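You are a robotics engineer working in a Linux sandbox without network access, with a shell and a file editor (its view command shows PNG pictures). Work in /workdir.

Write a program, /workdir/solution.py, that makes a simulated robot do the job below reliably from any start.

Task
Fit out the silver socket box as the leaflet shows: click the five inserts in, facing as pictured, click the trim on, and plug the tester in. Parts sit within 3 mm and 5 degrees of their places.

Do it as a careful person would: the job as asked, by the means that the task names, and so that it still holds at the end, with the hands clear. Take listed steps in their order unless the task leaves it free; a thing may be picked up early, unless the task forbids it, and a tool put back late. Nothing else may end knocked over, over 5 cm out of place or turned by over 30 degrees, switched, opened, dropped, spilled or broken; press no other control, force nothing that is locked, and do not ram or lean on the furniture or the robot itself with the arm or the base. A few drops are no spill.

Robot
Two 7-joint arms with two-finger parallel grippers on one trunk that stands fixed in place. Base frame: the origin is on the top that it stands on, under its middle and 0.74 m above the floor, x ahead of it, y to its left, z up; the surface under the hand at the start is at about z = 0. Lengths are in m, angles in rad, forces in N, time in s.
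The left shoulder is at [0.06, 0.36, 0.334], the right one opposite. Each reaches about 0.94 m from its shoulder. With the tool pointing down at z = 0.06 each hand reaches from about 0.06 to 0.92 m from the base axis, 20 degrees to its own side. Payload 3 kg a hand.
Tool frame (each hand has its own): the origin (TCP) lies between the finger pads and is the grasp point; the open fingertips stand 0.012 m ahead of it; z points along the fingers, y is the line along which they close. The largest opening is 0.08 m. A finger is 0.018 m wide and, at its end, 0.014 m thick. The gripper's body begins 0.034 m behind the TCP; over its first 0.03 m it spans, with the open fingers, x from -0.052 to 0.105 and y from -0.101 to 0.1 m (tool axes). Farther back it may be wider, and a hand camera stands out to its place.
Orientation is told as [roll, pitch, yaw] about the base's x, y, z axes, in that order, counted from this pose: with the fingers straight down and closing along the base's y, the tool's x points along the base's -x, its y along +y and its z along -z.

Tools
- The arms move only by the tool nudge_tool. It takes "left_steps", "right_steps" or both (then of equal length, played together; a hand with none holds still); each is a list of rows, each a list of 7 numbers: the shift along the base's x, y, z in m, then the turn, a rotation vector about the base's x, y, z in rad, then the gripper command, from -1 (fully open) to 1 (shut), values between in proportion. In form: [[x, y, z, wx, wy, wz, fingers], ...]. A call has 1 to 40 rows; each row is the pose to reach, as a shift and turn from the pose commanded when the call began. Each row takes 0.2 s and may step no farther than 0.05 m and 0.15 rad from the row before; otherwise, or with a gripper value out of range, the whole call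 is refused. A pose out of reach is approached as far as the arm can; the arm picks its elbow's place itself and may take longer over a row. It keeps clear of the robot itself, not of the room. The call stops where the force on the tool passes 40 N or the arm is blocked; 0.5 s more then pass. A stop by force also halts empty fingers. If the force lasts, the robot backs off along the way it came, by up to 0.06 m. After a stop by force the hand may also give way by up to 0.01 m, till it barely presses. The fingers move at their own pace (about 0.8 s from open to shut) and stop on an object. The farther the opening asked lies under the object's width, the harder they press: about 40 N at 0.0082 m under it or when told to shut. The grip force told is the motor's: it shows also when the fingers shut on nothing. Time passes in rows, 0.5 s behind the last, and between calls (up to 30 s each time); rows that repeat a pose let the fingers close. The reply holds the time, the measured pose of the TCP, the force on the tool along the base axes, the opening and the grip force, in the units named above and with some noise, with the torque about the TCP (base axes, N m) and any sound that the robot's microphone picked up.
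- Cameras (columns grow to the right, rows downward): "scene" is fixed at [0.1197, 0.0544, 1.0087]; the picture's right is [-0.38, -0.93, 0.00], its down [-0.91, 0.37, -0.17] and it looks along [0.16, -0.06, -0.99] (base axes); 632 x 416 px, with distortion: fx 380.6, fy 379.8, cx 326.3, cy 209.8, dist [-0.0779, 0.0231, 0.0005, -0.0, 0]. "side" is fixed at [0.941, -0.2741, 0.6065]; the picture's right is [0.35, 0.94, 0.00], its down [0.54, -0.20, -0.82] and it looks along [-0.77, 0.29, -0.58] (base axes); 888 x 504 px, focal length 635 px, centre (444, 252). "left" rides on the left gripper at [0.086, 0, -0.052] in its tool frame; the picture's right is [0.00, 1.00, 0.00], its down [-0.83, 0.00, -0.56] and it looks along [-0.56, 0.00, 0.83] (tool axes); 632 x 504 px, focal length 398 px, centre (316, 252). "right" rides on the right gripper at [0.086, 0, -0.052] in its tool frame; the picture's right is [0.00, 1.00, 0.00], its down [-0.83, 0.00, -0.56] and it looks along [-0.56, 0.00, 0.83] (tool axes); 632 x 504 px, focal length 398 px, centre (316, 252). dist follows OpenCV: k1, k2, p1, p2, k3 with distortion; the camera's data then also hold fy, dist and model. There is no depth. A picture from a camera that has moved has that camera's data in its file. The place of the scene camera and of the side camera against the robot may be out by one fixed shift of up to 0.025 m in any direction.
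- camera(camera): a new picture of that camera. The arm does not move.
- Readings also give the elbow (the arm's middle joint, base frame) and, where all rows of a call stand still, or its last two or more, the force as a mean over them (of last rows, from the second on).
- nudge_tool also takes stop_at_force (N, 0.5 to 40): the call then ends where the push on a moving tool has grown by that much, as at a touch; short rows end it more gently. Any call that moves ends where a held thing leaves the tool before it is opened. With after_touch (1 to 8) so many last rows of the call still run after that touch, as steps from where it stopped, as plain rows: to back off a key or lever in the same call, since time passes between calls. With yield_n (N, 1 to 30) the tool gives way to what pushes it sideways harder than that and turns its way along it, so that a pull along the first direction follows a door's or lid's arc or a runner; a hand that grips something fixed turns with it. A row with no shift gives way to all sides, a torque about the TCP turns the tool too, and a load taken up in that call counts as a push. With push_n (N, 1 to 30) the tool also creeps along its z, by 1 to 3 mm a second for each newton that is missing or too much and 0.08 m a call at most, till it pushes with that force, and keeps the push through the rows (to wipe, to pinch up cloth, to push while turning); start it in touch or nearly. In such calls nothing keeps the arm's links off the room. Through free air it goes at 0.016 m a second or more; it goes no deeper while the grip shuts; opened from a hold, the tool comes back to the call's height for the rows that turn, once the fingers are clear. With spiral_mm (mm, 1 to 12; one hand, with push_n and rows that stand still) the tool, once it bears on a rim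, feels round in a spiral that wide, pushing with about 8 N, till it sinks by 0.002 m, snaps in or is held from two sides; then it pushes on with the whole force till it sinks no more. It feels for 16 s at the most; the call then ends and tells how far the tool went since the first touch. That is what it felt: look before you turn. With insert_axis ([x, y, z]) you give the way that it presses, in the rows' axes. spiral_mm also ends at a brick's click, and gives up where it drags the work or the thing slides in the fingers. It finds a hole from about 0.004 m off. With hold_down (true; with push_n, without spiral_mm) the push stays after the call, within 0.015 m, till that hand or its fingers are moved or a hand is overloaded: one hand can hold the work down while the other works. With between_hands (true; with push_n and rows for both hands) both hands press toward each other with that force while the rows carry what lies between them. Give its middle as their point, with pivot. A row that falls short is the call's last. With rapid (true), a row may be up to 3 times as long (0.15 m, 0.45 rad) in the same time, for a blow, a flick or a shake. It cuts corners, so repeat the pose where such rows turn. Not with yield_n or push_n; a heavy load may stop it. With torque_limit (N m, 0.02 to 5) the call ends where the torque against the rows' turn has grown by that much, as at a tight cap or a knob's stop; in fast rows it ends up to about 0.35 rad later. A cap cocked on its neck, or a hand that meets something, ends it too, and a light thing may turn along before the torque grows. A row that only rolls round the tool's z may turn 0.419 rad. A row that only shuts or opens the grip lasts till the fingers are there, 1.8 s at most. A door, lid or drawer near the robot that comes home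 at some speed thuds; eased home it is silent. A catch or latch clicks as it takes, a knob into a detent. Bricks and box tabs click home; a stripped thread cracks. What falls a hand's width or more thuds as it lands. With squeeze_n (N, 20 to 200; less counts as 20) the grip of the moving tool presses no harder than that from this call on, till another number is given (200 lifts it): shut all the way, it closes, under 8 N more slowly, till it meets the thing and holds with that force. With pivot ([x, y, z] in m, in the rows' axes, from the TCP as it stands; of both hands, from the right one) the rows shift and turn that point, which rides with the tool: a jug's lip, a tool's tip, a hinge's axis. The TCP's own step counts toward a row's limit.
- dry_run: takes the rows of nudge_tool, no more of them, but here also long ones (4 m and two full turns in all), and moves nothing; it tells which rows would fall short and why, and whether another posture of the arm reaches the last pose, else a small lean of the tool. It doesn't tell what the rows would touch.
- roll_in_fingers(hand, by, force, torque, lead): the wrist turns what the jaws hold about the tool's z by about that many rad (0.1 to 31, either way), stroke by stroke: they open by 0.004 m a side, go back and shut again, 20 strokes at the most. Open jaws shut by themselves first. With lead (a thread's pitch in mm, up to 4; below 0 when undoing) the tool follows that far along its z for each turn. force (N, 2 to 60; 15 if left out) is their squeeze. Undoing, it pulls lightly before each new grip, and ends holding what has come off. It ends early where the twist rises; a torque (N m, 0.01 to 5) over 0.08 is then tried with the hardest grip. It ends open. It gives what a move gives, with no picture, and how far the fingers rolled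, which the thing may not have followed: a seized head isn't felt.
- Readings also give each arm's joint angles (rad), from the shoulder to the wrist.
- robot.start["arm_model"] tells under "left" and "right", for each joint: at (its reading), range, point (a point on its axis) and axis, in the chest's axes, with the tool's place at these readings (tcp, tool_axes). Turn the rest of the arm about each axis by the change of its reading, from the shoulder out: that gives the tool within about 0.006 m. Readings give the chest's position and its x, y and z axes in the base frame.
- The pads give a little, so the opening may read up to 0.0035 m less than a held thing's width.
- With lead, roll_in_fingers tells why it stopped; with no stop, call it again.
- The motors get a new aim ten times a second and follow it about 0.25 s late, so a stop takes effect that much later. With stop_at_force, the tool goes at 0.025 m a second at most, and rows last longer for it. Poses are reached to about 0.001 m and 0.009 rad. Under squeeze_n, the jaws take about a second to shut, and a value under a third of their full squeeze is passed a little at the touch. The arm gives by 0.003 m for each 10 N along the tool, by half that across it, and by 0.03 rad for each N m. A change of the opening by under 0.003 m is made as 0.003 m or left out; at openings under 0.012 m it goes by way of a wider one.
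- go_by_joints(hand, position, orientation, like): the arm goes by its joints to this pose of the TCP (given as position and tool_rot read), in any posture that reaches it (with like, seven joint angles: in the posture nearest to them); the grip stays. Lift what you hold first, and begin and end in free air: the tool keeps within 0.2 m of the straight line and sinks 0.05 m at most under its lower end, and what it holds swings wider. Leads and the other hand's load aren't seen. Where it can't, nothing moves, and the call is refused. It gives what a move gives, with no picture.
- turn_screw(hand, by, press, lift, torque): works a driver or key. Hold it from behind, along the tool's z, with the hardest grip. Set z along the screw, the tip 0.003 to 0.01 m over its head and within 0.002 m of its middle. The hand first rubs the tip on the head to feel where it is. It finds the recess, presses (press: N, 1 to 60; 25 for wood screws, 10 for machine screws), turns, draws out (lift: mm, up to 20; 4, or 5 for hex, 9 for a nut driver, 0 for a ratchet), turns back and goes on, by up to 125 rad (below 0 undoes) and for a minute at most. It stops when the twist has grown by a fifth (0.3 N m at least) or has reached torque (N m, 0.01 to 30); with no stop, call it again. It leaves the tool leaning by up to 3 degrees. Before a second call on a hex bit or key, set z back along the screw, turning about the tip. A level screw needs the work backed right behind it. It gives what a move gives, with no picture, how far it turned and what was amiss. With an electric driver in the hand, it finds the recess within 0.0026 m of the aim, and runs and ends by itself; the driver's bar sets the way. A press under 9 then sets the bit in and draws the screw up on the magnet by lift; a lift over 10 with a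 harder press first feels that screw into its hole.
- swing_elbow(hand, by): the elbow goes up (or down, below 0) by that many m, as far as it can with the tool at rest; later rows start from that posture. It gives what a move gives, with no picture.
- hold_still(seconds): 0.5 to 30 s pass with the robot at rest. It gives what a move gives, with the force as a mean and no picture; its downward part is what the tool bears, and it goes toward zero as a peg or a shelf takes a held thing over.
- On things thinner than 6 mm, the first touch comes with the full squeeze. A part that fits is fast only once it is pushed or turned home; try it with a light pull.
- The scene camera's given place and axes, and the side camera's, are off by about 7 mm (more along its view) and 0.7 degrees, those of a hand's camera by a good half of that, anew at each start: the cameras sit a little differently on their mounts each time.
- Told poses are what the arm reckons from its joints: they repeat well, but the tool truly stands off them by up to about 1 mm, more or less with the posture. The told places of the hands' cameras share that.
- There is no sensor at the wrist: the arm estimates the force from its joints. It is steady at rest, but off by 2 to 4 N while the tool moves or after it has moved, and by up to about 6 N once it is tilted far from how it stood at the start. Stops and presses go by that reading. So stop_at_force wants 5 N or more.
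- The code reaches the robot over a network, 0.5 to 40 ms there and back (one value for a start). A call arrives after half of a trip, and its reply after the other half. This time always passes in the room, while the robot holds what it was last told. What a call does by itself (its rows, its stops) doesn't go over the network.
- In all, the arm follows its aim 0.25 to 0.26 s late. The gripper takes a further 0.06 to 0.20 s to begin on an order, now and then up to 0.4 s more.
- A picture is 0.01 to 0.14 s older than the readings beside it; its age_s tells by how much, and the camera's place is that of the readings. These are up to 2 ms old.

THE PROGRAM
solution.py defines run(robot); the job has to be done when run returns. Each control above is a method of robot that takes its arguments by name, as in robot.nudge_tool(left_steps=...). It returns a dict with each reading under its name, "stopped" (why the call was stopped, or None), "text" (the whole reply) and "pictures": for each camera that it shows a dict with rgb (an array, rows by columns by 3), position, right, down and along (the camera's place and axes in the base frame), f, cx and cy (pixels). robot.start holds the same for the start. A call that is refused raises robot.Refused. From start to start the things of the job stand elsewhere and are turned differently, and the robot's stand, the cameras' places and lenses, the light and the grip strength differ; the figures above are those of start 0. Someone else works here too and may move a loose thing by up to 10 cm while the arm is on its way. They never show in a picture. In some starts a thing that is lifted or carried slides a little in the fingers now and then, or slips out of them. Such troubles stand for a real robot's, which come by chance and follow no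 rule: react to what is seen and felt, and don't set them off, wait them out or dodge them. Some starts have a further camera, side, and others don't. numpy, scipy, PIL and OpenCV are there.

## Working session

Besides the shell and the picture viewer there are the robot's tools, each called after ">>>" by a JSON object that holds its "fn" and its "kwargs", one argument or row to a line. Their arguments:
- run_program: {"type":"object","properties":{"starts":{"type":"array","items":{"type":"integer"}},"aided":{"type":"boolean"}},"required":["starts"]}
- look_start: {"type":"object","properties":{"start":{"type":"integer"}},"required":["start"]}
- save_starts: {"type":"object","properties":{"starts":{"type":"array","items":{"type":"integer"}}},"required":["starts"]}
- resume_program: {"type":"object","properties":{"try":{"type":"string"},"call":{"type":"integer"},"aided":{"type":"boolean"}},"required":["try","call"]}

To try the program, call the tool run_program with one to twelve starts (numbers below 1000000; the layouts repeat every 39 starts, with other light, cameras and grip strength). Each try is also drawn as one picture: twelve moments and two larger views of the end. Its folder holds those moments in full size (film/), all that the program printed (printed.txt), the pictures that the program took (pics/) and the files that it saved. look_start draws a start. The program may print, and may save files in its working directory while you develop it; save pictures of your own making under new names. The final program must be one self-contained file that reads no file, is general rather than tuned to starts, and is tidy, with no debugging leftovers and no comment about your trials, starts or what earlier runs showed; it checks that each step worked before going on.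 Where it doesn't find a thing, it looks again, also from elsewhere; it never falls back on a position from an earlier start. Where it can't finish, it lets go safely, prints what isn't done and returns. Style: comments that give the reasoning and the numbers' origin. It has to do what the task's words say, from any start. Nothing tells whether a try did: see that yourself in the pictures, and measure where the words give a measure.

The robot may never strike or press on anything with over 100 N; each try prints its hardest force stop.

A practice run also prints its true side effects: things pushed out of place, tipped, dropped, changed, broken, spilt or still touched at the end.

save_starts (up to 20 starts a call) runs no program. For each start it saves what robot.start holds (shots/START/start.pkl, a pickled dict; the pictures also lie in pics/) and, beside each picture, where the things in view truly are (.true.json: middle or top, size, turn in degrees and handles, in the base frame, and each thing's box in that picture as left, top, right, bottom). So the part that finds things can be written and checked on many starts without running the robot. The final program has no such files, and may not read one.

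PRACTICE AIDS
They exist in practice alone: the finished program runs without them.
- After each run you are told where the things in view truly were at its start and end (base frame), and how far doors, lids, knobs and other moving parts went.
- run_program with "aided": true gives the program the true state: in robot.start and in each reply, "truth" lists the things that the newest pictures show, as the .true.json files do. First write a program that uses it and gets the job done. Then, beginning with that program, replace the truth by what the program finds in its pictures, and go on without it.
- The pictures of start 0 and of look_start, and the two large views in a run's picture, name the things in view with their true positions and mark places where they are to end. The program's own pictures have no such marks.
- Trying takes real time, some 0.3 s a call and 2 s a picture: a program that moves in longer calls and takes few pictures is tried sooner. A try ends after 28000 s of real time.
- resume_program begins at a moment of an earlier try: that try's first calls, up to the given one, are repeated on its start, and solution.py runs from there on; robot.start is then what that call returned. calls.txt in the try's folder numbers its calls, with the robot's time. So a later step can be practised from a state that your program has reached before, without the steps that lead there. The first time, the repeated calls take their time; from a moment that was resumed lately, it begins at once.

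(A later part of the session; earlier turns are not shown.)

```bash
cd /workdir/dev; tail -c +27800 parts/c_vision.py; cat parts/d_arm.py parts/f_body.py
```

```text
 MM] * 3, [0.4 * DEG] * 3])
    seen = [find_about(view, shape, box, slack=LOOSE).pose for view in views]
    for reach in (3, 4, 3, 2, 2):
        parts = [(prior, prior @ np.r_[offset(box, guess), offset(camera.mount, np.eye(4))])]
        for view, pose in zip(views, seen):
            found = match(view, shape, pose, (), reach)
            rows, wanted = equations(found, pose[:3, 3], reach)
            own = equations(found, view.eye, reach)[0] @ np.kron(np.eye(2), view.told[:3, :3])
            parts.append((np.c_[rows, -own], wanted + rows @ offset(box, pose)))
        rows, wanted = map(np.concatenate, zip(*parts))
        step = np.linalg.solve(rows.T @ rows, rows.T @ wanted)
        box, camera.mount = stepped(box, step[:6]), stepped(camera.mount, step[6:])
        seen = [box] * len(views)
    return Fit(agreement(views, shape, box, error=MM), box)


# -------------------------------------------------------------------------------------- arms

def balls(points, radius):
    points = np.reshape(points, (-1, 3))
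    return np.c_[points, np.full(len(points), radius)]


# As spheres: the gripper's body (0.2 m across, from 0.034 m behind the TCP), its camera, the
# camera's strut, and the block that stands out by 0.052 m on the other side.
PALM = np.vstack([
    balls(grid([-8, 8], np.linspace(-90, 90, 11), [-48]), 15),
    balls(grid([0], np.linspace(-76, 76, 7), [-70, -92]), 30),
    balls((92, 0, -61), 22),
    balls(np.linspace((72, 0, -75), (36, 0, -95), 4), 10),
    balls(grid([-46], [-12, 0, 12], [-45, -59, -73]), 8.5)]) * MM


def finger_balls(gap):
    """Fingers are 18 mm wide, end 12 mm past the TCP 14 mm thick, and flare toward the palm."""
    one = np.vstack([balls(grid([-5.5, 0, 5.5], [3.5, 10.5], [8.5, 2, -4.5]), 4),
                     balls(grid([-5, 5], [13], [-13]), 6.5),
                     balls(grid([-5, 5], [19], [-23, -31]), 7)]) * MM
    one[:, 1] += gap / 2
    return np.vstack([one, one * [1, -1, 1, 1]])


def hand_balls(gap):
    return np.vstack([PALM, finger_balls(gap)])


def clearance(solids, poses, spheres):
    """Least distance to the solids of spheres that ride on each of the poses."""
    return (solids.distance(transform(poses, spheres[:, :3])) - spheres[:, 3]).min(-1)


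class Arm:
    """Kinematics and bulk of one arm. Methods take stacks of postures (n x 7)."""

    def __init__(self, model, chest):
        self.zero = np.array(model["at"])
        self.low, self.high = np.array(model["range"]).T
        self.points = transform(chest, np.array(model["point"]))
        self.axes = unit(np.array(model["axis"]) @ chest[:3, :3].T)
        self.tool = chest @ pose_at(model["tcp"],
                                    turn(turn_vector(np.array(model["tool_axes"]).T)))
        self.twists = np.zeros((7, 4, 4))
        self.twists[:, :3, :3] = np.cross(np.eye(3), self.axes[:, None])
        self.twists[:, :3, 3] = np.cross(self.points, self.axes)
        self.shoulder = shoulder = self.points[1]
        upper, elbow, wrist, flange = self.points[[2, 3, 4, 6]]
        # The links of this kind of arm are tubes of about 0.06 m radius; the forearm runs out
        # into a thinner bar 0.08 m to one side of the wrist, mirrored between the two arms.
        forearm = self.axes[4] * np.sign(self.axes[4] @ (wrist - elbow))
        back, aside = -self.tool[:3, 2], -np.sign(shoulder[1]) * self.axes[5]
        parts = [
            (0, 0.065, [shoulder + s * self.axes[1] for s in (-0.065, 0, 0.065)]),
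            (0, 0.065, [shoulder - 0.07 * Z]),
            (0, 0.048, [shoulder - s * Z for s in (0.13, 0.17, 0.21, 0.25)]),
            (1, 0.065, [shoulder + s * (upper - shoulder) for s in (0.3, 0.5, 0.7, 0.9)]),
            (2, 0.062, [elbow + s * self.axes[3] for s in (-0.055, 0, 0.055)]),
            (4, 0.06, [wrist - s * forearm for s in (0.32, 0.26, 0.2)]),
            (4, 0.036, [wrist - s * forearm + 0.075 * aside for s in (0.16, 0.11, 0.06)]),
            (4, 0.05, [wrist + s * aside for s in (0, 0.04, 0.08)]),
            (5, 0.048, [flange + s * back for s in (0.03, 0.07, 0.11, 0.15)])]
        self.link = np.array([link for link, _, points in parts for _ in points])
        self.spheres = np.vstack([balls(points, radius) for _, radius, points in parts])

    def frames(self, q):
        angle = (q - self.zero)[..., None, None]
        frames = (np.eye(4) + np.sin(angle) * self.twists
                  + (1 - np.cos(angle)) * (self.twists @ self.twists))
        for j in range(1, 7):
            frames[..., j, :, :] = frames[..., j - 1, :, :] @ frames[..., j, :, :]
        return frames

    def pose(self, q):
        return self.frames(q)[..., 6, :, :] @ self.tool

    def centres(self, q):
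        frames = self.frames(q)[..., self.link, :, :]
        return transform(frames, self.spheres[:, None, :3])[..., 0, :]

    def room(self, q):
        """The angle left to the nearest joint stop."""
        return np.minimum(q - self.low, self.high - q).min(-1)

    def _linearise(self, q, goals):
        frames = self.frames(q)
        tool = frames[:, 6] @ self.tool
        axes = (frames[..., :3, :3] @ self.axes[..., None])[..., 0]
        levers = tool[:, None, :3, 3] - transform(frames, self.points[:, None])[..., 0, :]
        columns = np.concatenate([np.cross(axes, levers), axes], -1)
        jacobian = columns.swapaxes(1, 2)
        error = np.c_[goals[:, :3, 3] - tool[:, :3, 3],
                      turn_vector(goals[:, :3, :3] @ tool[:, :3, :3].swapaxes(1, 2))]
        return jacobian, columns @ np.linalg.inv(jacobian @ columns + 1e-4 * np.eye(6)), error

    def solve(self, seeds, goals):
        """Postures for the goals, eased off the joint stops, and which of them get there."""
        q = seeds.copy()
        for round_ in range(36):
            jacobian, solver, error = self._linearise(q, goals)
            ease = (np.clip(q, self.low + 0.3, self.high - 0.3) - q)[..., None] * (round_ < 30)
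            step = (ease + solver @ (error[..., None] - jacobian @ ease))[..., 0]
            step /= np.maximum(1, np.abs(step).max(1, keepdims=True) / 0.4)
            q = np.clip(q + step, self.low, self.high)
        return q, np.abs(error).max(1) < MM

    def follow(self, q, paths, strict):
        """Postures along tool paths (n x k poses), and which paths can be followed.

        Like nudge_tool, it moves the joints by as little as it can. Near a singular posture they
        race all the same, which a strict test allows less than a lenient one."""
        q, postures, good = np.broadcast_to(q, (len(paths), 7)), [], np.ones(len(paths), bool)
        for goals in paths.swapaxes(0, 1):
            before = q
            for _ in range(2):
                _, solver, error = self._linearise(q, goals)
                q = q + np.clip((solver @ error[..., None])[..., 0], -0.5, 0.5)
            good &= (np.abs(error).max(1) < 0.03) & (self.room(q) > 0)
            good &= np.abs(q - before).max(1) < (0.45 if strict else 0.75)
            postures.append(q)
        return np.stack(postures, 1), good


def looking(target, distance, yaw=0.0, slant=0.0):
    """The tool pose whose camera looks at the target, slant away from straight down."""
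    axes = turn(yaw * Z) @ turn((np.arccos(CAMERA_ALONG[2]) - slant) * Y) @ DOWN
    return pose_at(target - axes @ (CAMERA_AT + distance * CAMERA_ALONG), axes)


# ------------------------------------------------------------------------------------ motion

OPEN = 0.08
UP = np.r_[Z, 0, 0, 0]      # as a row's shift and turn


class Trouble(Exception):
    """A step did not come off."""


class Body:
    """The robot's controls in terms of tool poses, and its newest readings."""

    def __init__(self, robot):
        self.robot, self.reading = robot, robot.start
        self.cameras = {
            hand: Camera(inverse(self.tool(hand)) @ told_pose(robot.start["pictures"][hand]))
            for hand in HANDS}
        self.asked_gap = {hand: OPEN for hand in HANDS}
        self.clicks = 0

    def tool(self, hand):
        axes = Rotation.from_euler("xyz", self.reading[hand + "_tool_rot"]).as_matrix()
        return pose_at(self.reading[hand + "_position"], axes @ DOWN)

    def joints(self, hand):
        return np.array(self.reading[hand + "_joint angles"])

    def gap(self, hand):
        return self.reading[hand + "_finger_gap"]

    def force(self, hand):
        return np.array(self.reading[hand + "_wrist_force"])

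    def picture(self, hand):
        picture = self.robot.camera(camera=hand)["pictures"][hand]
        return View(picture, self.cameras[hand], self.gap(hand))

    def _note(self, reply):
        self.reading = reply
        self.clicks += any(sound in str(reply.get("heard")) for sound in ("snap", "click"))
        return not reply["stopped"]

    def rows(self, hand, steps, **options):
        """Play shifts and turns from the commanded pose; whether they ran to their end."""
        fingers = float(np.clip(1 - 2 * self.asked_gap[hand] / OPEN, -1, 1))
        rows = [[*map(float, step), fingers] for step in steps]
        return self._note(self.robot.nudge_tool(**{hand + "_steps": rows}, **options))

    def move(self, hand, poses, pace=0.03, **options):
        """Go through the poses by at most pace a row; whether the last one was reached."""
        way = [self.tool(hand)]
        for pose in poses:
            step = offset(way[-1], pose)
            count = max(np.linalg.norm(step[:3]) / pace, np.linalg.norm(step[3:]) / 0.11)
            way += list(line(way[-1], step, int(count) + 1))
        while len(way) > 1:
            # A call takes 40 rows, and its turn has to stay under a half turn to be unambiguous.
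            steps = list(itertools.takewhile(lambda step: np.linalg.norm(step[3:]) < 2.9,
                                             (offset(self.tool(hand), pose) for pose in way[1:41])))
            way = way[len(steps):]
            if not (self.rows(hand, steps, **options) and near(self.tool(hand), way[0], 4 * MM, 2 * DEG)):
                return False
        return True

    def settle(self, hand, pose, points):
        """Correct the tool until points that ride on it are over their places for the pose.

        A move ends up to 1 mm and 0.009 rad off. The joints stick and then jump, so each
        correction takes only half of what is left."""
        for _ in range(6):
            miss = transform(pose, points) - transform(self.tool(hand), points)
            if self.reading["stopped"] or np.abs(miss[:, :2]).max() < 0.35 * MM:
                break
            self.rows(hand, [offset(self.tool(hand), pose) * [0.5, 0.5, 0, 0.5, 0.5, 0.5]])

    def lower(self, hand, height, force, pace=1.2 * MM):
        """Go straight down until the height or the force is reached."""
        tool = self.tool(hand)
        return self.move(hand, [shifted(tool, (height - tool[2, 3]) * Z)], pace, stop_at_force=force)

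    def wiggle(self, hand, shift):
        """Circle a part that hangs on its seat's rim while bearing down, so that it slips in.

        The arm's spring presses with 13 N at most and lets it sink by only 4 mm. The robot's own
        spiral would run on down a deep seat and strike the fingertips on the box."""
        share = np.linspace(0.05, 1, 20)
        radius, angle = 1.6 * MM * np.sin(np.pi * share), 6 * np.pi * share
        shifts = np.c_[radius * np.cos(angle), radius * np.sin(angle), -4 * MM * np.sqrt(share)]
        self.rows(hand, np.c_[shifts + shift, np.zeros((20, 3))])

    def withdraw(self, hand, distance):
        """Draw the tool back along its fingers; a jolt just before may stop the first tries."""
        pose = backed(self.tool(hand), distance)
        return any(self.move(hand, [pose], 0.01, stop_at_force=15) for _ in range(4))

    def set_gap(self, hand, gap):
        if abs(gap - self.asked_gap[hand]) > MM:
            self.asked_gap[hand] = gap
            # The fingers may start up to 0.6 s late: the repeated rows wait for them.
            self.rows(hand, np.zeros((3, 6)))

    def go(self, hand, tool, posture):
        try:
            return self._note(self.robot.go_by_joints(
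                hand=hand, position=tool[:3, 3].tolist(), like=posture.tolist(),
                orientation=Rotation.from_matrix(tool[:3, :3] @ DOWN).as_euler("xyz").tolist()))
        except self.robot.Refused:
            return False
```

```bash
cd /workdir/dev; cat parts/e_plan.py
```

```text
# ---------------------------------------------------------------------------------- planning

# A grip's hold is the tool's pose in the part's axes.
Grip = namedtuple("Grip", "hold width opening cost crooked", defaults=[False])
Goal = namedtuple("Goal", "pose slack cost")            # slack: how far above it one may let go
Plan = namedtuple("Plan", "name hand grip goal posture")    # posture: standing off the part
Stance = namedtuple("Stance", "cost hand index posture there")  # postures: standing off, and there
AMPLE = 0.01            # the room that a plan must leave, so that small surprises do not upset it
SCANT = 0.002           # the room that is enough once the hand is there
PACES = np.array([1, 1, 1, 0.25, 0.25, 0.25])           # a radian takes as long as 0.25 m
STAND_OFF = 0.075       # the camera's axis crosses the fingers' this far ahead of the TCP
CARRY_FLOOR = 0.068     # carried things pass 18 mm over the fitted box, and no higher than that
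ROUTE_STEPS = 30
SHY = 0.03              # the robot refuses to bring its links closer together than this
PARK = np.array([0, -0.8, 0, 2.5, 0, 1.44, 0])          # folded, the hand high over its own side
# Postures to start solving from: elbow up, leaning and lying to either side, wrist either way.
SEEDS = np.array([[*arm, roll] for roll in (-2, 0.5) for arm in (
    (0.7, 0, 0, 2.4, 0, 0.8), (0.2, 0.2, 0.6, 2.4, 0, 0.8), (0.2, -0.5, 0.9, 2.7, 0.8, 0.7),
    (-0.2, -1.3, 1.6, 2.7, 1.5, 1.3), (1.4, -0.5, -0.9, 2.7, -0.8, 0.7),
    (1.8, -1.3, -1.6, 2.7, -1.5, 1.3), (0.6, 0.7, 1.0, 2.0, -0.7, 1.0))])


class Bench:
    """Where things are, and the room that they take."""

    def __init__(self, shoulders):
        self.poses, self.leaflet, self.rest = {}, None, None
        base = np.eye(4)
        # The robot's own trunk: the camera pole with its round foot and plate, and the arms' feet.
        self.trunk = [(pose_at(axes=turn(a * DEG * Z)), (-0.043, -0.018, 0), (0.043, 0.018, 0.09))
                      for a in (0, 45, 90, 135)]
        self.trunk += [(base, (-0.11, -0.025, 0.088), (0.074, 0.025, 0.108)),
                       (pose_at(0.1 * Z, turn(-10 * DEG * Y)), (-0.02, -0.017, 0), (0.02, 0.017, 1))]
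        for shoulder in shoulders:
            foot = pose_at(shoulder * [1, 1, 0])
            self.trunk += [(foot, (-0.155, -0.1, 0), (0.03, 0.1, 0.025)),
                           (foot, (-0.13, -0.065, 0), (0.07, 0.065, 0.14)),
                           (foot, (-0.055, -0.055, 0), (0.055, 0.055, 0.2))]
        # The robot lets no hand within 0.1 m of an arm's first axis; margins add the last 3 mm.
        self.shunned = [(base, (x, y, 0), (x, y, 0.15), 0.097) for x, y, _ in shoulders]

    def place_box(self, poses):
        """Enter the box at the mean of the poses, flat on the bench."""
        mean = np.mean(poses, axis=0)
        heading = np.arctan2(mean[1, 0], mean[0, 0])
        self.poses["box"] = SHAPES["box"].resting(mean[:3, 3], turn(heading * Z))

    def things(self, *without):
        """Cuboids for all that stands on the bench."""
        cuboids = list(self.trunk)
        for name, pose in self.poses.items():
            if name not in without:
                cuboids += SHAPES[name].placed(pose)
        if self.leaflet is not None:
            cuboids += [(self.leaflet @ pose_at(axes=LEAN), (-0.21, 0, -0.03), (0.21, 0.3, 0)),
                        (self.leaflet, (-0.15, 0.1, 0), (0.15, 0.195, 0.18))]
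        if self.rest is not None:
            cuboids += [(self.rest, (x - 0.003, -0.036, 0), (x + 0.003, 0.036, 0.012))
                        for x in (-0.078, 0.078)]
            cuboids += [(self.rest, (-0.078, -0.008, 0), (0.078, 0.008, 0.005))]
        return cuboids

    def solids(self, *without):
        """The things, the bench top, and the bench's back board and the wall at its left end."""
        # Until the box is found, they are taken to leave the folded arms just enough room.
        x, y = self.poses["box"][:2, 3] if "box" in self.poses else (0.25, -0.13)
        room = [((-2, -2, -1), (2, 2, 0)), ((x + 0.5, -2, 0), (2, 2, 0.3)),
                ((-2, y + 0.68, 0), (2, 2, 2))]
        return Solids(self.things(*without) + self.shunned + [(np.eye(4), *ends) for ends in room])

    def seat(self, name):
        """Where the leaflet wants a part."""
        if name == "trim":
            place = (0, 0, 4)
        elif name == "tester":
            place = (BAYS[INSERTS.index("white insert")], 0, 8 + 18.5)
        else:
            place = (BAYS[INSERTS.index(name)], 0, -11)
        return self.poses["box"] @ pose_at(np.multiply(place, MM))

    def sockets(self, name):
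        """The poses that a part has if it has dropped into a seat, its own or another."""
        if name in INSERTS:
            return [self.seat(other) for other in INSERTS[INSERTS.index(name):]]
        return [self.seat(name)] if name in DEPTH else []

    def free_places(self, name, count=4):
        """Roomy spots of the bench near the part and in easy reach."""
        places = grid(np.arange(0.15, 0.5, 0.02), np.arange(-0.44, 0.45, 0.02), [0.01])
        room = Solids(self.things(name)).distance(places)
        from_shoulder = np.hypot(places[:, 0] - 0.06, np.abs(places[:, 1]) - 0.36)
        merit = (np.minimum(room, 0.12) + np.minimum(from_shoulder - 0.32, 0)
                 - 0.1 * np.linalg.norm(places - self.poses[name][:3, 3], axis=1))
        chosen = []
        for k in np.argsort(-merit):
            if room[k] > 0.055 and all(np.linalg.norm(places[k] - p) > 0.12 for p in chosen):
                chosen.append(places[k])
        return chosen[:count]


def pinches(name):
    """Each pinch: closing axis, width, cost, and places for the pads' middle, the best first."""
    if name == "trim":
        # The fingertips end 2 mm above the frame's underside, as it is flush with the box's
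        # sides. Where there is no room across the frame, its middle bars serve.
        return [(Y, 58, 0, grid((0, 26, -26, 52, -52), [0], [7])), (X, 57.6, 2, grid([0], [0], [7]))]
    if name == "tester":
        return [(X, 40, 0, grid([0], (0, 8, -8), (2, 9, -7))),
                (Y, 36, 0, grid((0, 9, -9), [0], (2, 9, -7))),
                (Z, 35, 2, grid((0, 9, -9), (13, 16, -13, -16), [0]))]
    along = (0, 11, -11)
    return [(Y, 45, 0, grid(along, [0], (17, 22))), (X, 45, 0.3, grid([0], along, (17, 22))),
            (Y, 40.7, 1, grid(along, [0], (-4, -12))), (X, 40.7, 1, grid([0], along, (-4, -12))),
            (Z, 38, 3, grid(along, along, [0]))]


def crooked_pinches(name, up):
    """Pinches across a block's upright edges. The block may twist in them, but it stays level."""
    upright = np.eye(3)[np.abs(up).argmax()] * np.sign(up)
    corners = grid(*zip(*SHAPES[name].cuboids[0])) / MM
    corners = np.vstack([corners, -corners])
    top = (corners @ upright).max()
    for angle in (22.5, 45, 67.5, 112.5, 135, 157.5) if name != "trim" else ():
        axis = turn(angle * DEG * upright) @ np.roll(upright, 1)
        middles = grid((0, 6, -6), (top - 4, top - 12)) @ np.array([np.cross(axis, upright), upright])
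        yield axis, np.ptp(corners @ axis), 0, middles


def grips(name, pose, crooked):
    """Ways to take a part that lies in this pose."""
    up, leans = pose[2, :3], (0, *range(15, 70, 10), *range(-15, -70, -10))
    if name == "trim":
        up, leans = Z, (0, 15, -15)     # at more, the hand comes too near its ends
    kinds = crooked_pinches(name, up) if crooked else pinches(name)
    for (axis, width, cost, middles), sign, lean in itertools.product(kinds, (1, -1), leans):
        if abs(up @ axis) < 0.72:
            along = turn(lean * DEG * axis) @ unit(axis * (up @ axis) - up)
            axes = np.c_[np.cross(sign * axis, along), sign * axis, along]
            for middle in middles * MM:
                # The pads' middle is 3 mm ahead of the TCP.
                yield Grip(backed(pose_at(middle, axes), 3 * MM), width * MM, None,
                           cost + min(150 * np.linalg.norm(middle - middles[0] * MM), 2)
                           + 20 * np.linalg.norm(middle[:2]), crooked)


def pushing_grips(name):
    """Upright grips for pushing a part home: the fingertips then end 2 mm over the box."""
    height, width = {"trim": (10, 58), "tester": (10, 36)}.get(name, (25, 45))
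    return [Grip(pose_at(height * MM * Z, turn(yaw * Z) @ DOWN), width * MM, (width + 8) * MM, 0)
            for yaw in (0, np.pi)]


def lean_of(tool):
    return np.arccos(np.clip(-tool[..., 2, 2], -1, 1))


def raised(name, tool, hold):
    """The tool moved up or down until the part in it is at carrying height."""
    return shifted(tool, (CARRY_FLOOR - SHAPES[name].bottom(tool @ inverse(hold))) * Z)


def lifts(name, tool, hold):
    """Tool paths to carrying height: straight up or, after the first 10 mm, slanting any way."""
    rise = max(raised(name, tool, hold)[2, 3] - tool[2, 3] - 0.01, 0.005) * Z
    free = shifted(tool, 0.01 * Z)
    slants = [0 * X, *(length * turn(k * np.pi / 4 * Z) @ X for length in (0.03, 0.08) for k in range(8))]
    return np.array([[tool, free, *line(free, np.r_[rise + slant, 0, 0, 0], 5)] for slant in slants])


def routes(start, end, count=ROUTE_STEPS):
    """Tool paths with their costs: turning either way round, on the way or in the open middle."""
    change = end[:3, :3] @ start[:3, :3].T
    heading = np.arctan2(change[1, 0] - change[0, 1], change[0, 0] + change[1, 1])
    tip = turn_vector(turn(-heading * Z) @ change)
    a, b = start[:3, 3], end[:3, 3]
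    hub = np.array([0.29, np.clip(b[1], -0.05, 0.05), max(a[2], b[2]) + 0.03 * np.linalg.norm(tip)])
    for yaw in (heading, heading - np.copysign(2 * np.pi, heading)):
        for extra, stops in enumerate(([[*a, 0], [*b, 1]], [[*a, 0], [*hub, 0.5], [*b, 1]],
                                       [[*a, 0], [*hub, 0], [*hub, 1], [*b, 1]])):
            stops = np.array(stops)
            legs = np.diff(stops, axis=0) * PACES[:4] * [1, 1, 1, np.hypot(yaw, np.linalg.norm(tip))]
            way = np.r_[0, np.cumsum(np.linalg.norm(legs, axis=1) + 1e-9)]
            at = np.array([np.interp(np.linspace(0, way[-1], count + 1)[1:], way, column)
                           for column in stops.T]).T
            path = np.tile(np.eye(4), (count, 1, 1))
            path[:, :3, :3] = turn(at[:, 3:] * yaw * Z) @ turn(at[:, 3:] * tip) @ start[:3, :3]
            path[:, :3, 3] = at[:, :3]
            yield way[-1] + 0.05 * extra, path


class Planner:
    """Chooses grips, postures and paths for one arm at a time; the other one is parked."""

    def __init__(self, arms, bench):
        self.arms, self.bench = arms, bench
        self.refused = {hand: [] for hand in HANDS}     # postures that could not be reached
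        self.chance = np.random.default_rng(0)

    def spare(self, hand, q, solids):
        """For each posture, the arm's room to the solids, itself, its twin and its joint stops."""
        def body(arm, postures):
            centres = [arm.centres(postures), transform(arm.pose(postures), PALM[::2, :3])]
            return np.concatenate(centres, 1), np.r_[arm.spheres[:, 3], PALM[::2, 3]]

        def apart(a, a_radii, b, b_radii):
            between = np.linalg.norm(a[:, :, None] - b[:, None], axis=-1)
            return (between - a_radii[:, None] - b_radii).min((1, 2)) - SHY

        arm, flat = self.arms[hand], q.reshape(-1, 7)
        centres, radii = body(arm, flat)
        link = np.r_[arm.link, np.full(len(radii) - len(arm.link), 6)]
        links, outer, inner = (link > 0) & (link < 6), link >= 4, link == 0
        room = np.min([(solids.distance(centres[:, links]) - radii[links]).min(1),
                       apart(centres[:, outer], radii[outer], centres[:, inner], radii[inner]),
                       apart(centres[:, ~inner], radii[~inner],
                             *body(self.arms[HANDS[hand == "left"]], PARK[None])),
                       0.15 * arm.room(flat)], axis=0)
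        return room.reshape(q.shape[:-1])

    def strain(self, hand, q):
        """A cost for postures (... x k x 7) that come near a joint stop or lay the elbow low."""
        arm = self.arms[hand]
        return (ramp(arm.room(q).min(-1), 0.25, 0) * 1.5
                + ramp(np.abs(q[..., 1]).max(-1), 0.8, 1.7) * 0.7)

    def stances(self, hand, tools, now, back=0.0):
        """The ways for an arm to reach the tool poses from that far back along the fingers."""
        if not len(tools):
            return []
        arm, seeds = self.arms[hand], np.vstack([now, SEEDS])
        index = np.repeat(np.arange(len(tools)), len(seeds))
        q, good = arm.solve(np.tile(seeds, (len(tools), 1)), np.array(tools)[index])
        for k in np.flatnonzero(good):
            same = (index[:k] == index[k]) & good[:k]
            good[k] = not (np.abs(q[:k][same] - q[k]).max(1) < 0.3).any()
        q, index = q[good], index[good]
        if not len(q):
            return []
        ways = np.array([[backed(tools[k], d) for d in np.linspace(0, back, 4)] for k in index])
        q, good = arm.follow(q, ways, True)
        for posture in self.refused[hand]:
            good &= np.abs(q[:, -1] - posture).max(1) > 0.2
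        room = self.spare(hand, q, self.bench.solids()).min(1)
        cost = (self.strain(hand, q) + ramp(room, 0.025, AMPLE)
                + 0.2 * np.linalg.norm(q[:, -1] - now, axis=1))
        return [Stance(cost[k], hand, index[k], q[k, -1], q[k, 0])
                for k in np.flatnonzero(good & (room > AMPLE))]

    def joint_path(self, hand, start, end, gap):
        """Postures to pass through with an empty hand, or None.

        Two trees of straight legs grow from the ends toward random postures until they meet."""
        arm, solids, spheres = self.arms[hand], self.bench.solids(), hand_balls(gap)

        def room(q):
            # The hand stays over the bench, where things have been seen, and under the pole's top.
            tool = arm.pose(q)
            return np.c_[self.spare(hand, q, solids), clearance(solids, tool, spheres),
                         tool[:, 0, 3] + 0.06, 0.68 - tool[:, 2, 3]]

        def farthest(a, b):
            q = np.linspace(a, b, int(np.abs(b - a).max() / 0.04) + 2)
            # 25 mm are wanted, but an end that has less can only be left by degrees.
            wanted = (at_ends - 2 * MM + 0.02 * np.abs(q[1:, None] - ends).max(2)[..., None]).min(1)
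            return q[np.cumprod((room(q[1:]) >= np.minimum(wanted, 0.025)).all(1)).sum()]

        def grow(tree, target):
            branch = min(tree, key=lambda path: np.linalg.norm(path[-1] - target))
            reached = farthest(branch[-1], target)
            arrived = np.allclose(reached, target)
            tree.append([*branch, reached if arrived else 0.8 * reached + 0.2 * branch[-1]])
            return arrived

        def above(q):
            tool = arm.pose(q)
            shift = 0.3 * (np.array([0.3, 0.1 * SIDE[hand], 0.5]) - tool[:3, 3])
            return arm.solve(q[None], shifted(tool, shift)[None])[0][0]

        ends = np.array([start, end])
        at_ends, trees = room(ends), ([[start]], [[end]])
        if grow(trees[0], end):
            return [end]
        for k in range(300):
            middle = self.chance.dirichlet((1, 1, 1)) @ np.array([start, end, PARK])
            target = above(ends[k]) if k < 2 else middle + self.chance.normal(0, 0.2 + k / 300, 7)
            grow(trees[k % 2], np.clip(target, arm.low, arm.high))
            if grow(trees[1 - k % 2], trees[k % 2][-1][-1]):
                break
        else:
            return None
        rest, path = trees[0][-1][1:] + trees[1][-1][::-1], [start]
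        while rest:
            skip = next(k for k in reversed(range(len(rest)))
                        if not k or np.allclose(farthest(path[-1], rest[k]), rest[k]))
            path, rest = [*path, rest[skip]], rest[skip + 1:]
        return path[1:]

    def passing(self, name, grip, path):
        """Along a tool path, the room of the hand and that of the part in it."""
        shape = SHAPES[name]
        part = transform(inverse(grip.hold), np.vstack([shape.corners(), shape.edges["point"][::3]]))
        return np.array([clearance(self.bench.solids(name), path, hand_balls(grip.width)),
                         clearance(Solids(self.bench.things(name)), path, balls(part, 0))])

    def lift(self, hand, name, grip, take, now, margin):
        """The plainest clear path up for a part just taken, and the posture at its end."""
        paths = lifts(name, take, grip.hold)
        sunk = self.passing(name, grip, take)[1] < -3 * MM
        if sunk:
            paths = paths[:1]       # it sits in a seat, which guides it
        q, good = self.arms[hand].follow(now, paths[:, 2::2], margin > SCANT)
        spare = self.spare(hand, q, self.bench.solids(name)).min(1)
        cost = np.linalg.norm(paths[:, -1, :2, 3] - take[:2, 3], axis=1) - 4 * np.minimum(spare, 0.02)
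        for k in np.argsort(cost):
            if good[k] and spare[k] > margin:
                room = self.passing(name, grip, paths[k])[:2 - sunk]
                if (room > np.minimum(room[:, :1] - MM, margin)).all():
                    return paths[k], q[k, -1]
        return None, None

    def carry(self, hand, name, grip, take, now, ends, margin):
        """The cheapest way to take a part to one of the ends: cost, goal and tool path, or None."""
        up, now = self.lift(hand, name, grip, take, now, margin)
        if up is None:
            return None
        options, solids = [], self.bench.solids(name)
        for cost, goal, release in ends:
            over = raised(name, release, grip.hold)
            down = [*line(over, offset(over, release), 2), backed(release, 0.03), backed(release, 0.06)]
            options += [(cost + length, goal, np.array([*route, *down]))
                        for length, route in routes(up[-1], over)]
        costs, goals, paths = zip(*options)
        q, good = self.arms[hand].follow(now, np.array(paths), margin > SCANT)
        costs = costs + self.strain(hand, q)
        for k in sorted(np.flatnonzero(good), key=costs.item):
            if self.spare(hand, q[k], solids).min() > margin:
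                room = self.passing(name, grip, paths[k][:ROUTE_STEPS]).min(0)
                if room.min() > max(min(margin + 4 * MM, room[0] - MM, room[-1] - MM), margin / 2):
                    return costs[k], goals[k], np.array([*up, *paths[k][:ROUTE_STEPS]])
        return None

    def takeable(self, name, pose, candidates, margin):
        """Those of the grips that have room, each with the opening that leaves most of it."""
        around = self.bench.solids(name).near(pose[:3, 3], 0.25)
        beside = Solids(self.bench.things(name)).near(pose[:3, 3], 0.15)
        itself = Solids(SHAPES[name].placed(pose))
        for grip in candidates:
            tool = pose @ grip.hold
            way = np.array([backed(tool, d) for d in (0, 0.01, 0.02, 0.035, 0.05, STAND_OFF)])
            if (lean_of(tool) > 70 * DEG
                    or clearance(itself, way[:3], hand_balls(grip.width + 3 * MM)).min() < 0
                    or clearance(around, way, PALM).min() < margin / 2
                    or clearance(around, tool, finger_balls(grip.width)) < margin / 10):
                continue
            room, opening = max(
                (min(clearance(beside, way, finger_balls(grip.width + 2 * play)).min(), play),
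                 grip.width + 2 * play) for play in MM * np.array([2, 3, 5, 8]))
            if room > margin / 6:
                cost = grip.cost + 3 * ramp(room, 5 * MM, MM) + 2 * lean_of(tool) ** 2
                yield grip._replace(opening=opening, cost=cost + lean_of(tool))

    def ends(self, name, grip, goals, margin):
        """For each goal at which the hand can open: a cost, the goal, and the lowest tool pose."""
        goals = [goal for goal in goals if lean_of(goal.pose @ grip.hold) < 70 * DEG]
        if not goals:
            return []
        solids, rises = self.bench.solids(name), np.unique(np.linspace(0, goals[0].slack, 10))
        tools = np.array([[shifted(goal.pose @ grip.hold, rise * Z) for rise in rises] for goal in goals])
        fingers = np.vstack([finger_balls(grip.width), finger_balls(grip.width + 8 * MM)])
        free = ((clearance(solids, tools, fingers) > margin / 12)
                & (clearance(solids, tools, PALM) > margin / 2))
        return [(goal.cost + 3 * lean_of(row[0]) ** 2 + 20 * rises[ok.argmax()], goal, row[ok.argmax()])
                for goal, row, ok in zip(goals, tools, free) if ok.any()]

    def transfer(self, name, pose, goals, now, barred, crooked=False):
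        """A good way to bring a part from its pose to one of the goals in one grip, or None."""
        candidates = sorted(self.takeable(name, pose, grips(name, pose, crooked), AMPLE),
                            key=lambda grip: grip.cost)
        pairs = ((grip, self.ends(name, grip, goals, AMPLE)) for grip in candidates)
        pairs, tried = (pair for pair in pairs if pair[1]), []
        while batch := list(itertools.islice(pairs, 12)):
            takes, found = [pose @ grip.hold for grip, _ in batch], []
            # Of each grip's ends only the nearest few are played through.
            ends = [sorted(((end[0] + np.linalg.norm(offset(take, end[2]) * PACES), end) for end in some),
                           key=lambda pair: pair[0])[:8] for take, (_, some) in zip(takes, batch)]
            stances = [stance for hand in HANDS for stance in self.stances(hand, takes, now[hand], STAND_OFF)
                       if not any(hand == other and near(takes[stance.index], tool, 0.015, 8 * DEG)
                                  for other, tool in barred)]
            stances.sort(key=lambda s: s.cost + batch[s.index][0].cost + ends[s.index][0][0])
            for cost, hand, k, posture, there in stances:
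                if sum(hand == h and np.abs(there - q).max() < 0.15 for h, q in tried) >= 2 - bool(found):
                    continue
                tried.append((hand, there))
                grip = batch[k][0]
                way = self.carry(hand, name, grip, takes[k], there, [end for _, end in ends[k]], AMPLE)
                if way:
                    found.append((cost + grip.cost + way[0], Plan(name, hand, grip, way[1], posture)))
                if len(found) == 4:
                    break
            if found:
                return min(found, key=lambda pair: pair[0])[1]
        return None

    def seats(self, name):
        """A part may be let go once its seat guides it; the rest of the way it is pressed."""
        slack = {"trim": 3 * MM, "tester": 6 * MM}.get(name, 18 * MM)
        return [Goal(self.bench.seat(name) @ pose_at(axes=turn(k * np.pi * Z)), slack, 0)
                for k in range(1 + SHAPES[name].twofold)]

    def on_bench(self, name, ups):
        shape, things = SHAPES[name], Solids(self.bench.things(name))
        floor = 2.5 * MM * (name == "trim")     # slanting fingertips may reach below it
        poses = [(shape.resting(place, axes, floor), 0.3 * rank)
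                 for rank, place in enumerate(self.bench.free_places(name))
                 for axes in turns_with(ups, 45)]
        return [Goal(pose, 0, cost) for pose, cost in poses
                if things.distance(transform(pose, shape.edges["point"])).min() > 0.015]

    def onward(self, name, pose):
        """Sets of goals that bring a part on: its seat, or else a more nearly upright rest."""
        if pose[2, 2] >= 0.9 or name not in INSERTS:    # an insert's face has to be seen first
            yield self.seats(name)
        if pose[2, 2] < -0.7:
            yield self.on_bench(name, (Y, -Y) if name == "tester" else FLANKS)
        elif pose[2, 2] < 0.9 and name != "tester":
            yield self.on_bench(name, [Z])
        elif pose[2, 2] < 0.9 and "stand" in self.bench.poses:
            yield [Goal(self.bench.poses["stand"] @ pose_at(0.03 * Z, turn(k * np.pi * Z)), 0, 0)
                   for k in range(2)]

    def aside(self, name, now, barred, helps):
        """A transfer to another spot of the bench, if possible to a pose that helps."""
        pose = self.bench.poses[name]
        goals = self.on_bench(name, [SHAPES[name].nearest_up(pose)])
        for _ in range(12):
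            plan = (self.transfer(name, pose, goals, now, barred)
                    or self.transfer(name, pose, goals, now, barred, crooked=True))
            if plan is None or helps(plan.goal.pose):
                break
            goals = [goal for goal in goals if goal is not plan.goal]
        return plan

    def next_move(self, name, now, barred):
        """The next transfer of a part: onward, or first to where it can be taken better."""
        def advance(pose, bars=()):
            plans = (self.transfer(name, pose, goals, now, bars) for goals in self.onward(name, pose))
            return next((plan for plan in plans if plan), None)

        return advance(self.bench.poses[name], barred) or self.aside(name, now, barred, advance)

    def make_room(self, name, now, barred):
        """For a part that is hemmed in, a transfer that takes one of its loose neighbours away."""
        def frees(changes):
            bench = copy.copy(self.bench)
            bench.poses = {key: pose for key, pose in {**poses, **changes}.items() if pose is not None}
            return Planner(self.arms, bench).next_move(name, now, barred)

        poses, gone = self.bench.poses, {}
        apart = {other: Solids(SHAPES[other].placed(poses[other])).distance(poses[name][:3, 3])
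                 for other in PARTS[PARTS.index(name) + 1:] if other in poses}
        for nearest in sorted((other for other in apart if apart[other] < 0.2), key=apart.get):
            gone[nearest] = None
            for other in reversed(gone) if frees(gone) else ():
                if plan := self.aside(other, now, barred, lambda pose: frees({**gone, other: pose})):
                    return plan
        return None
```

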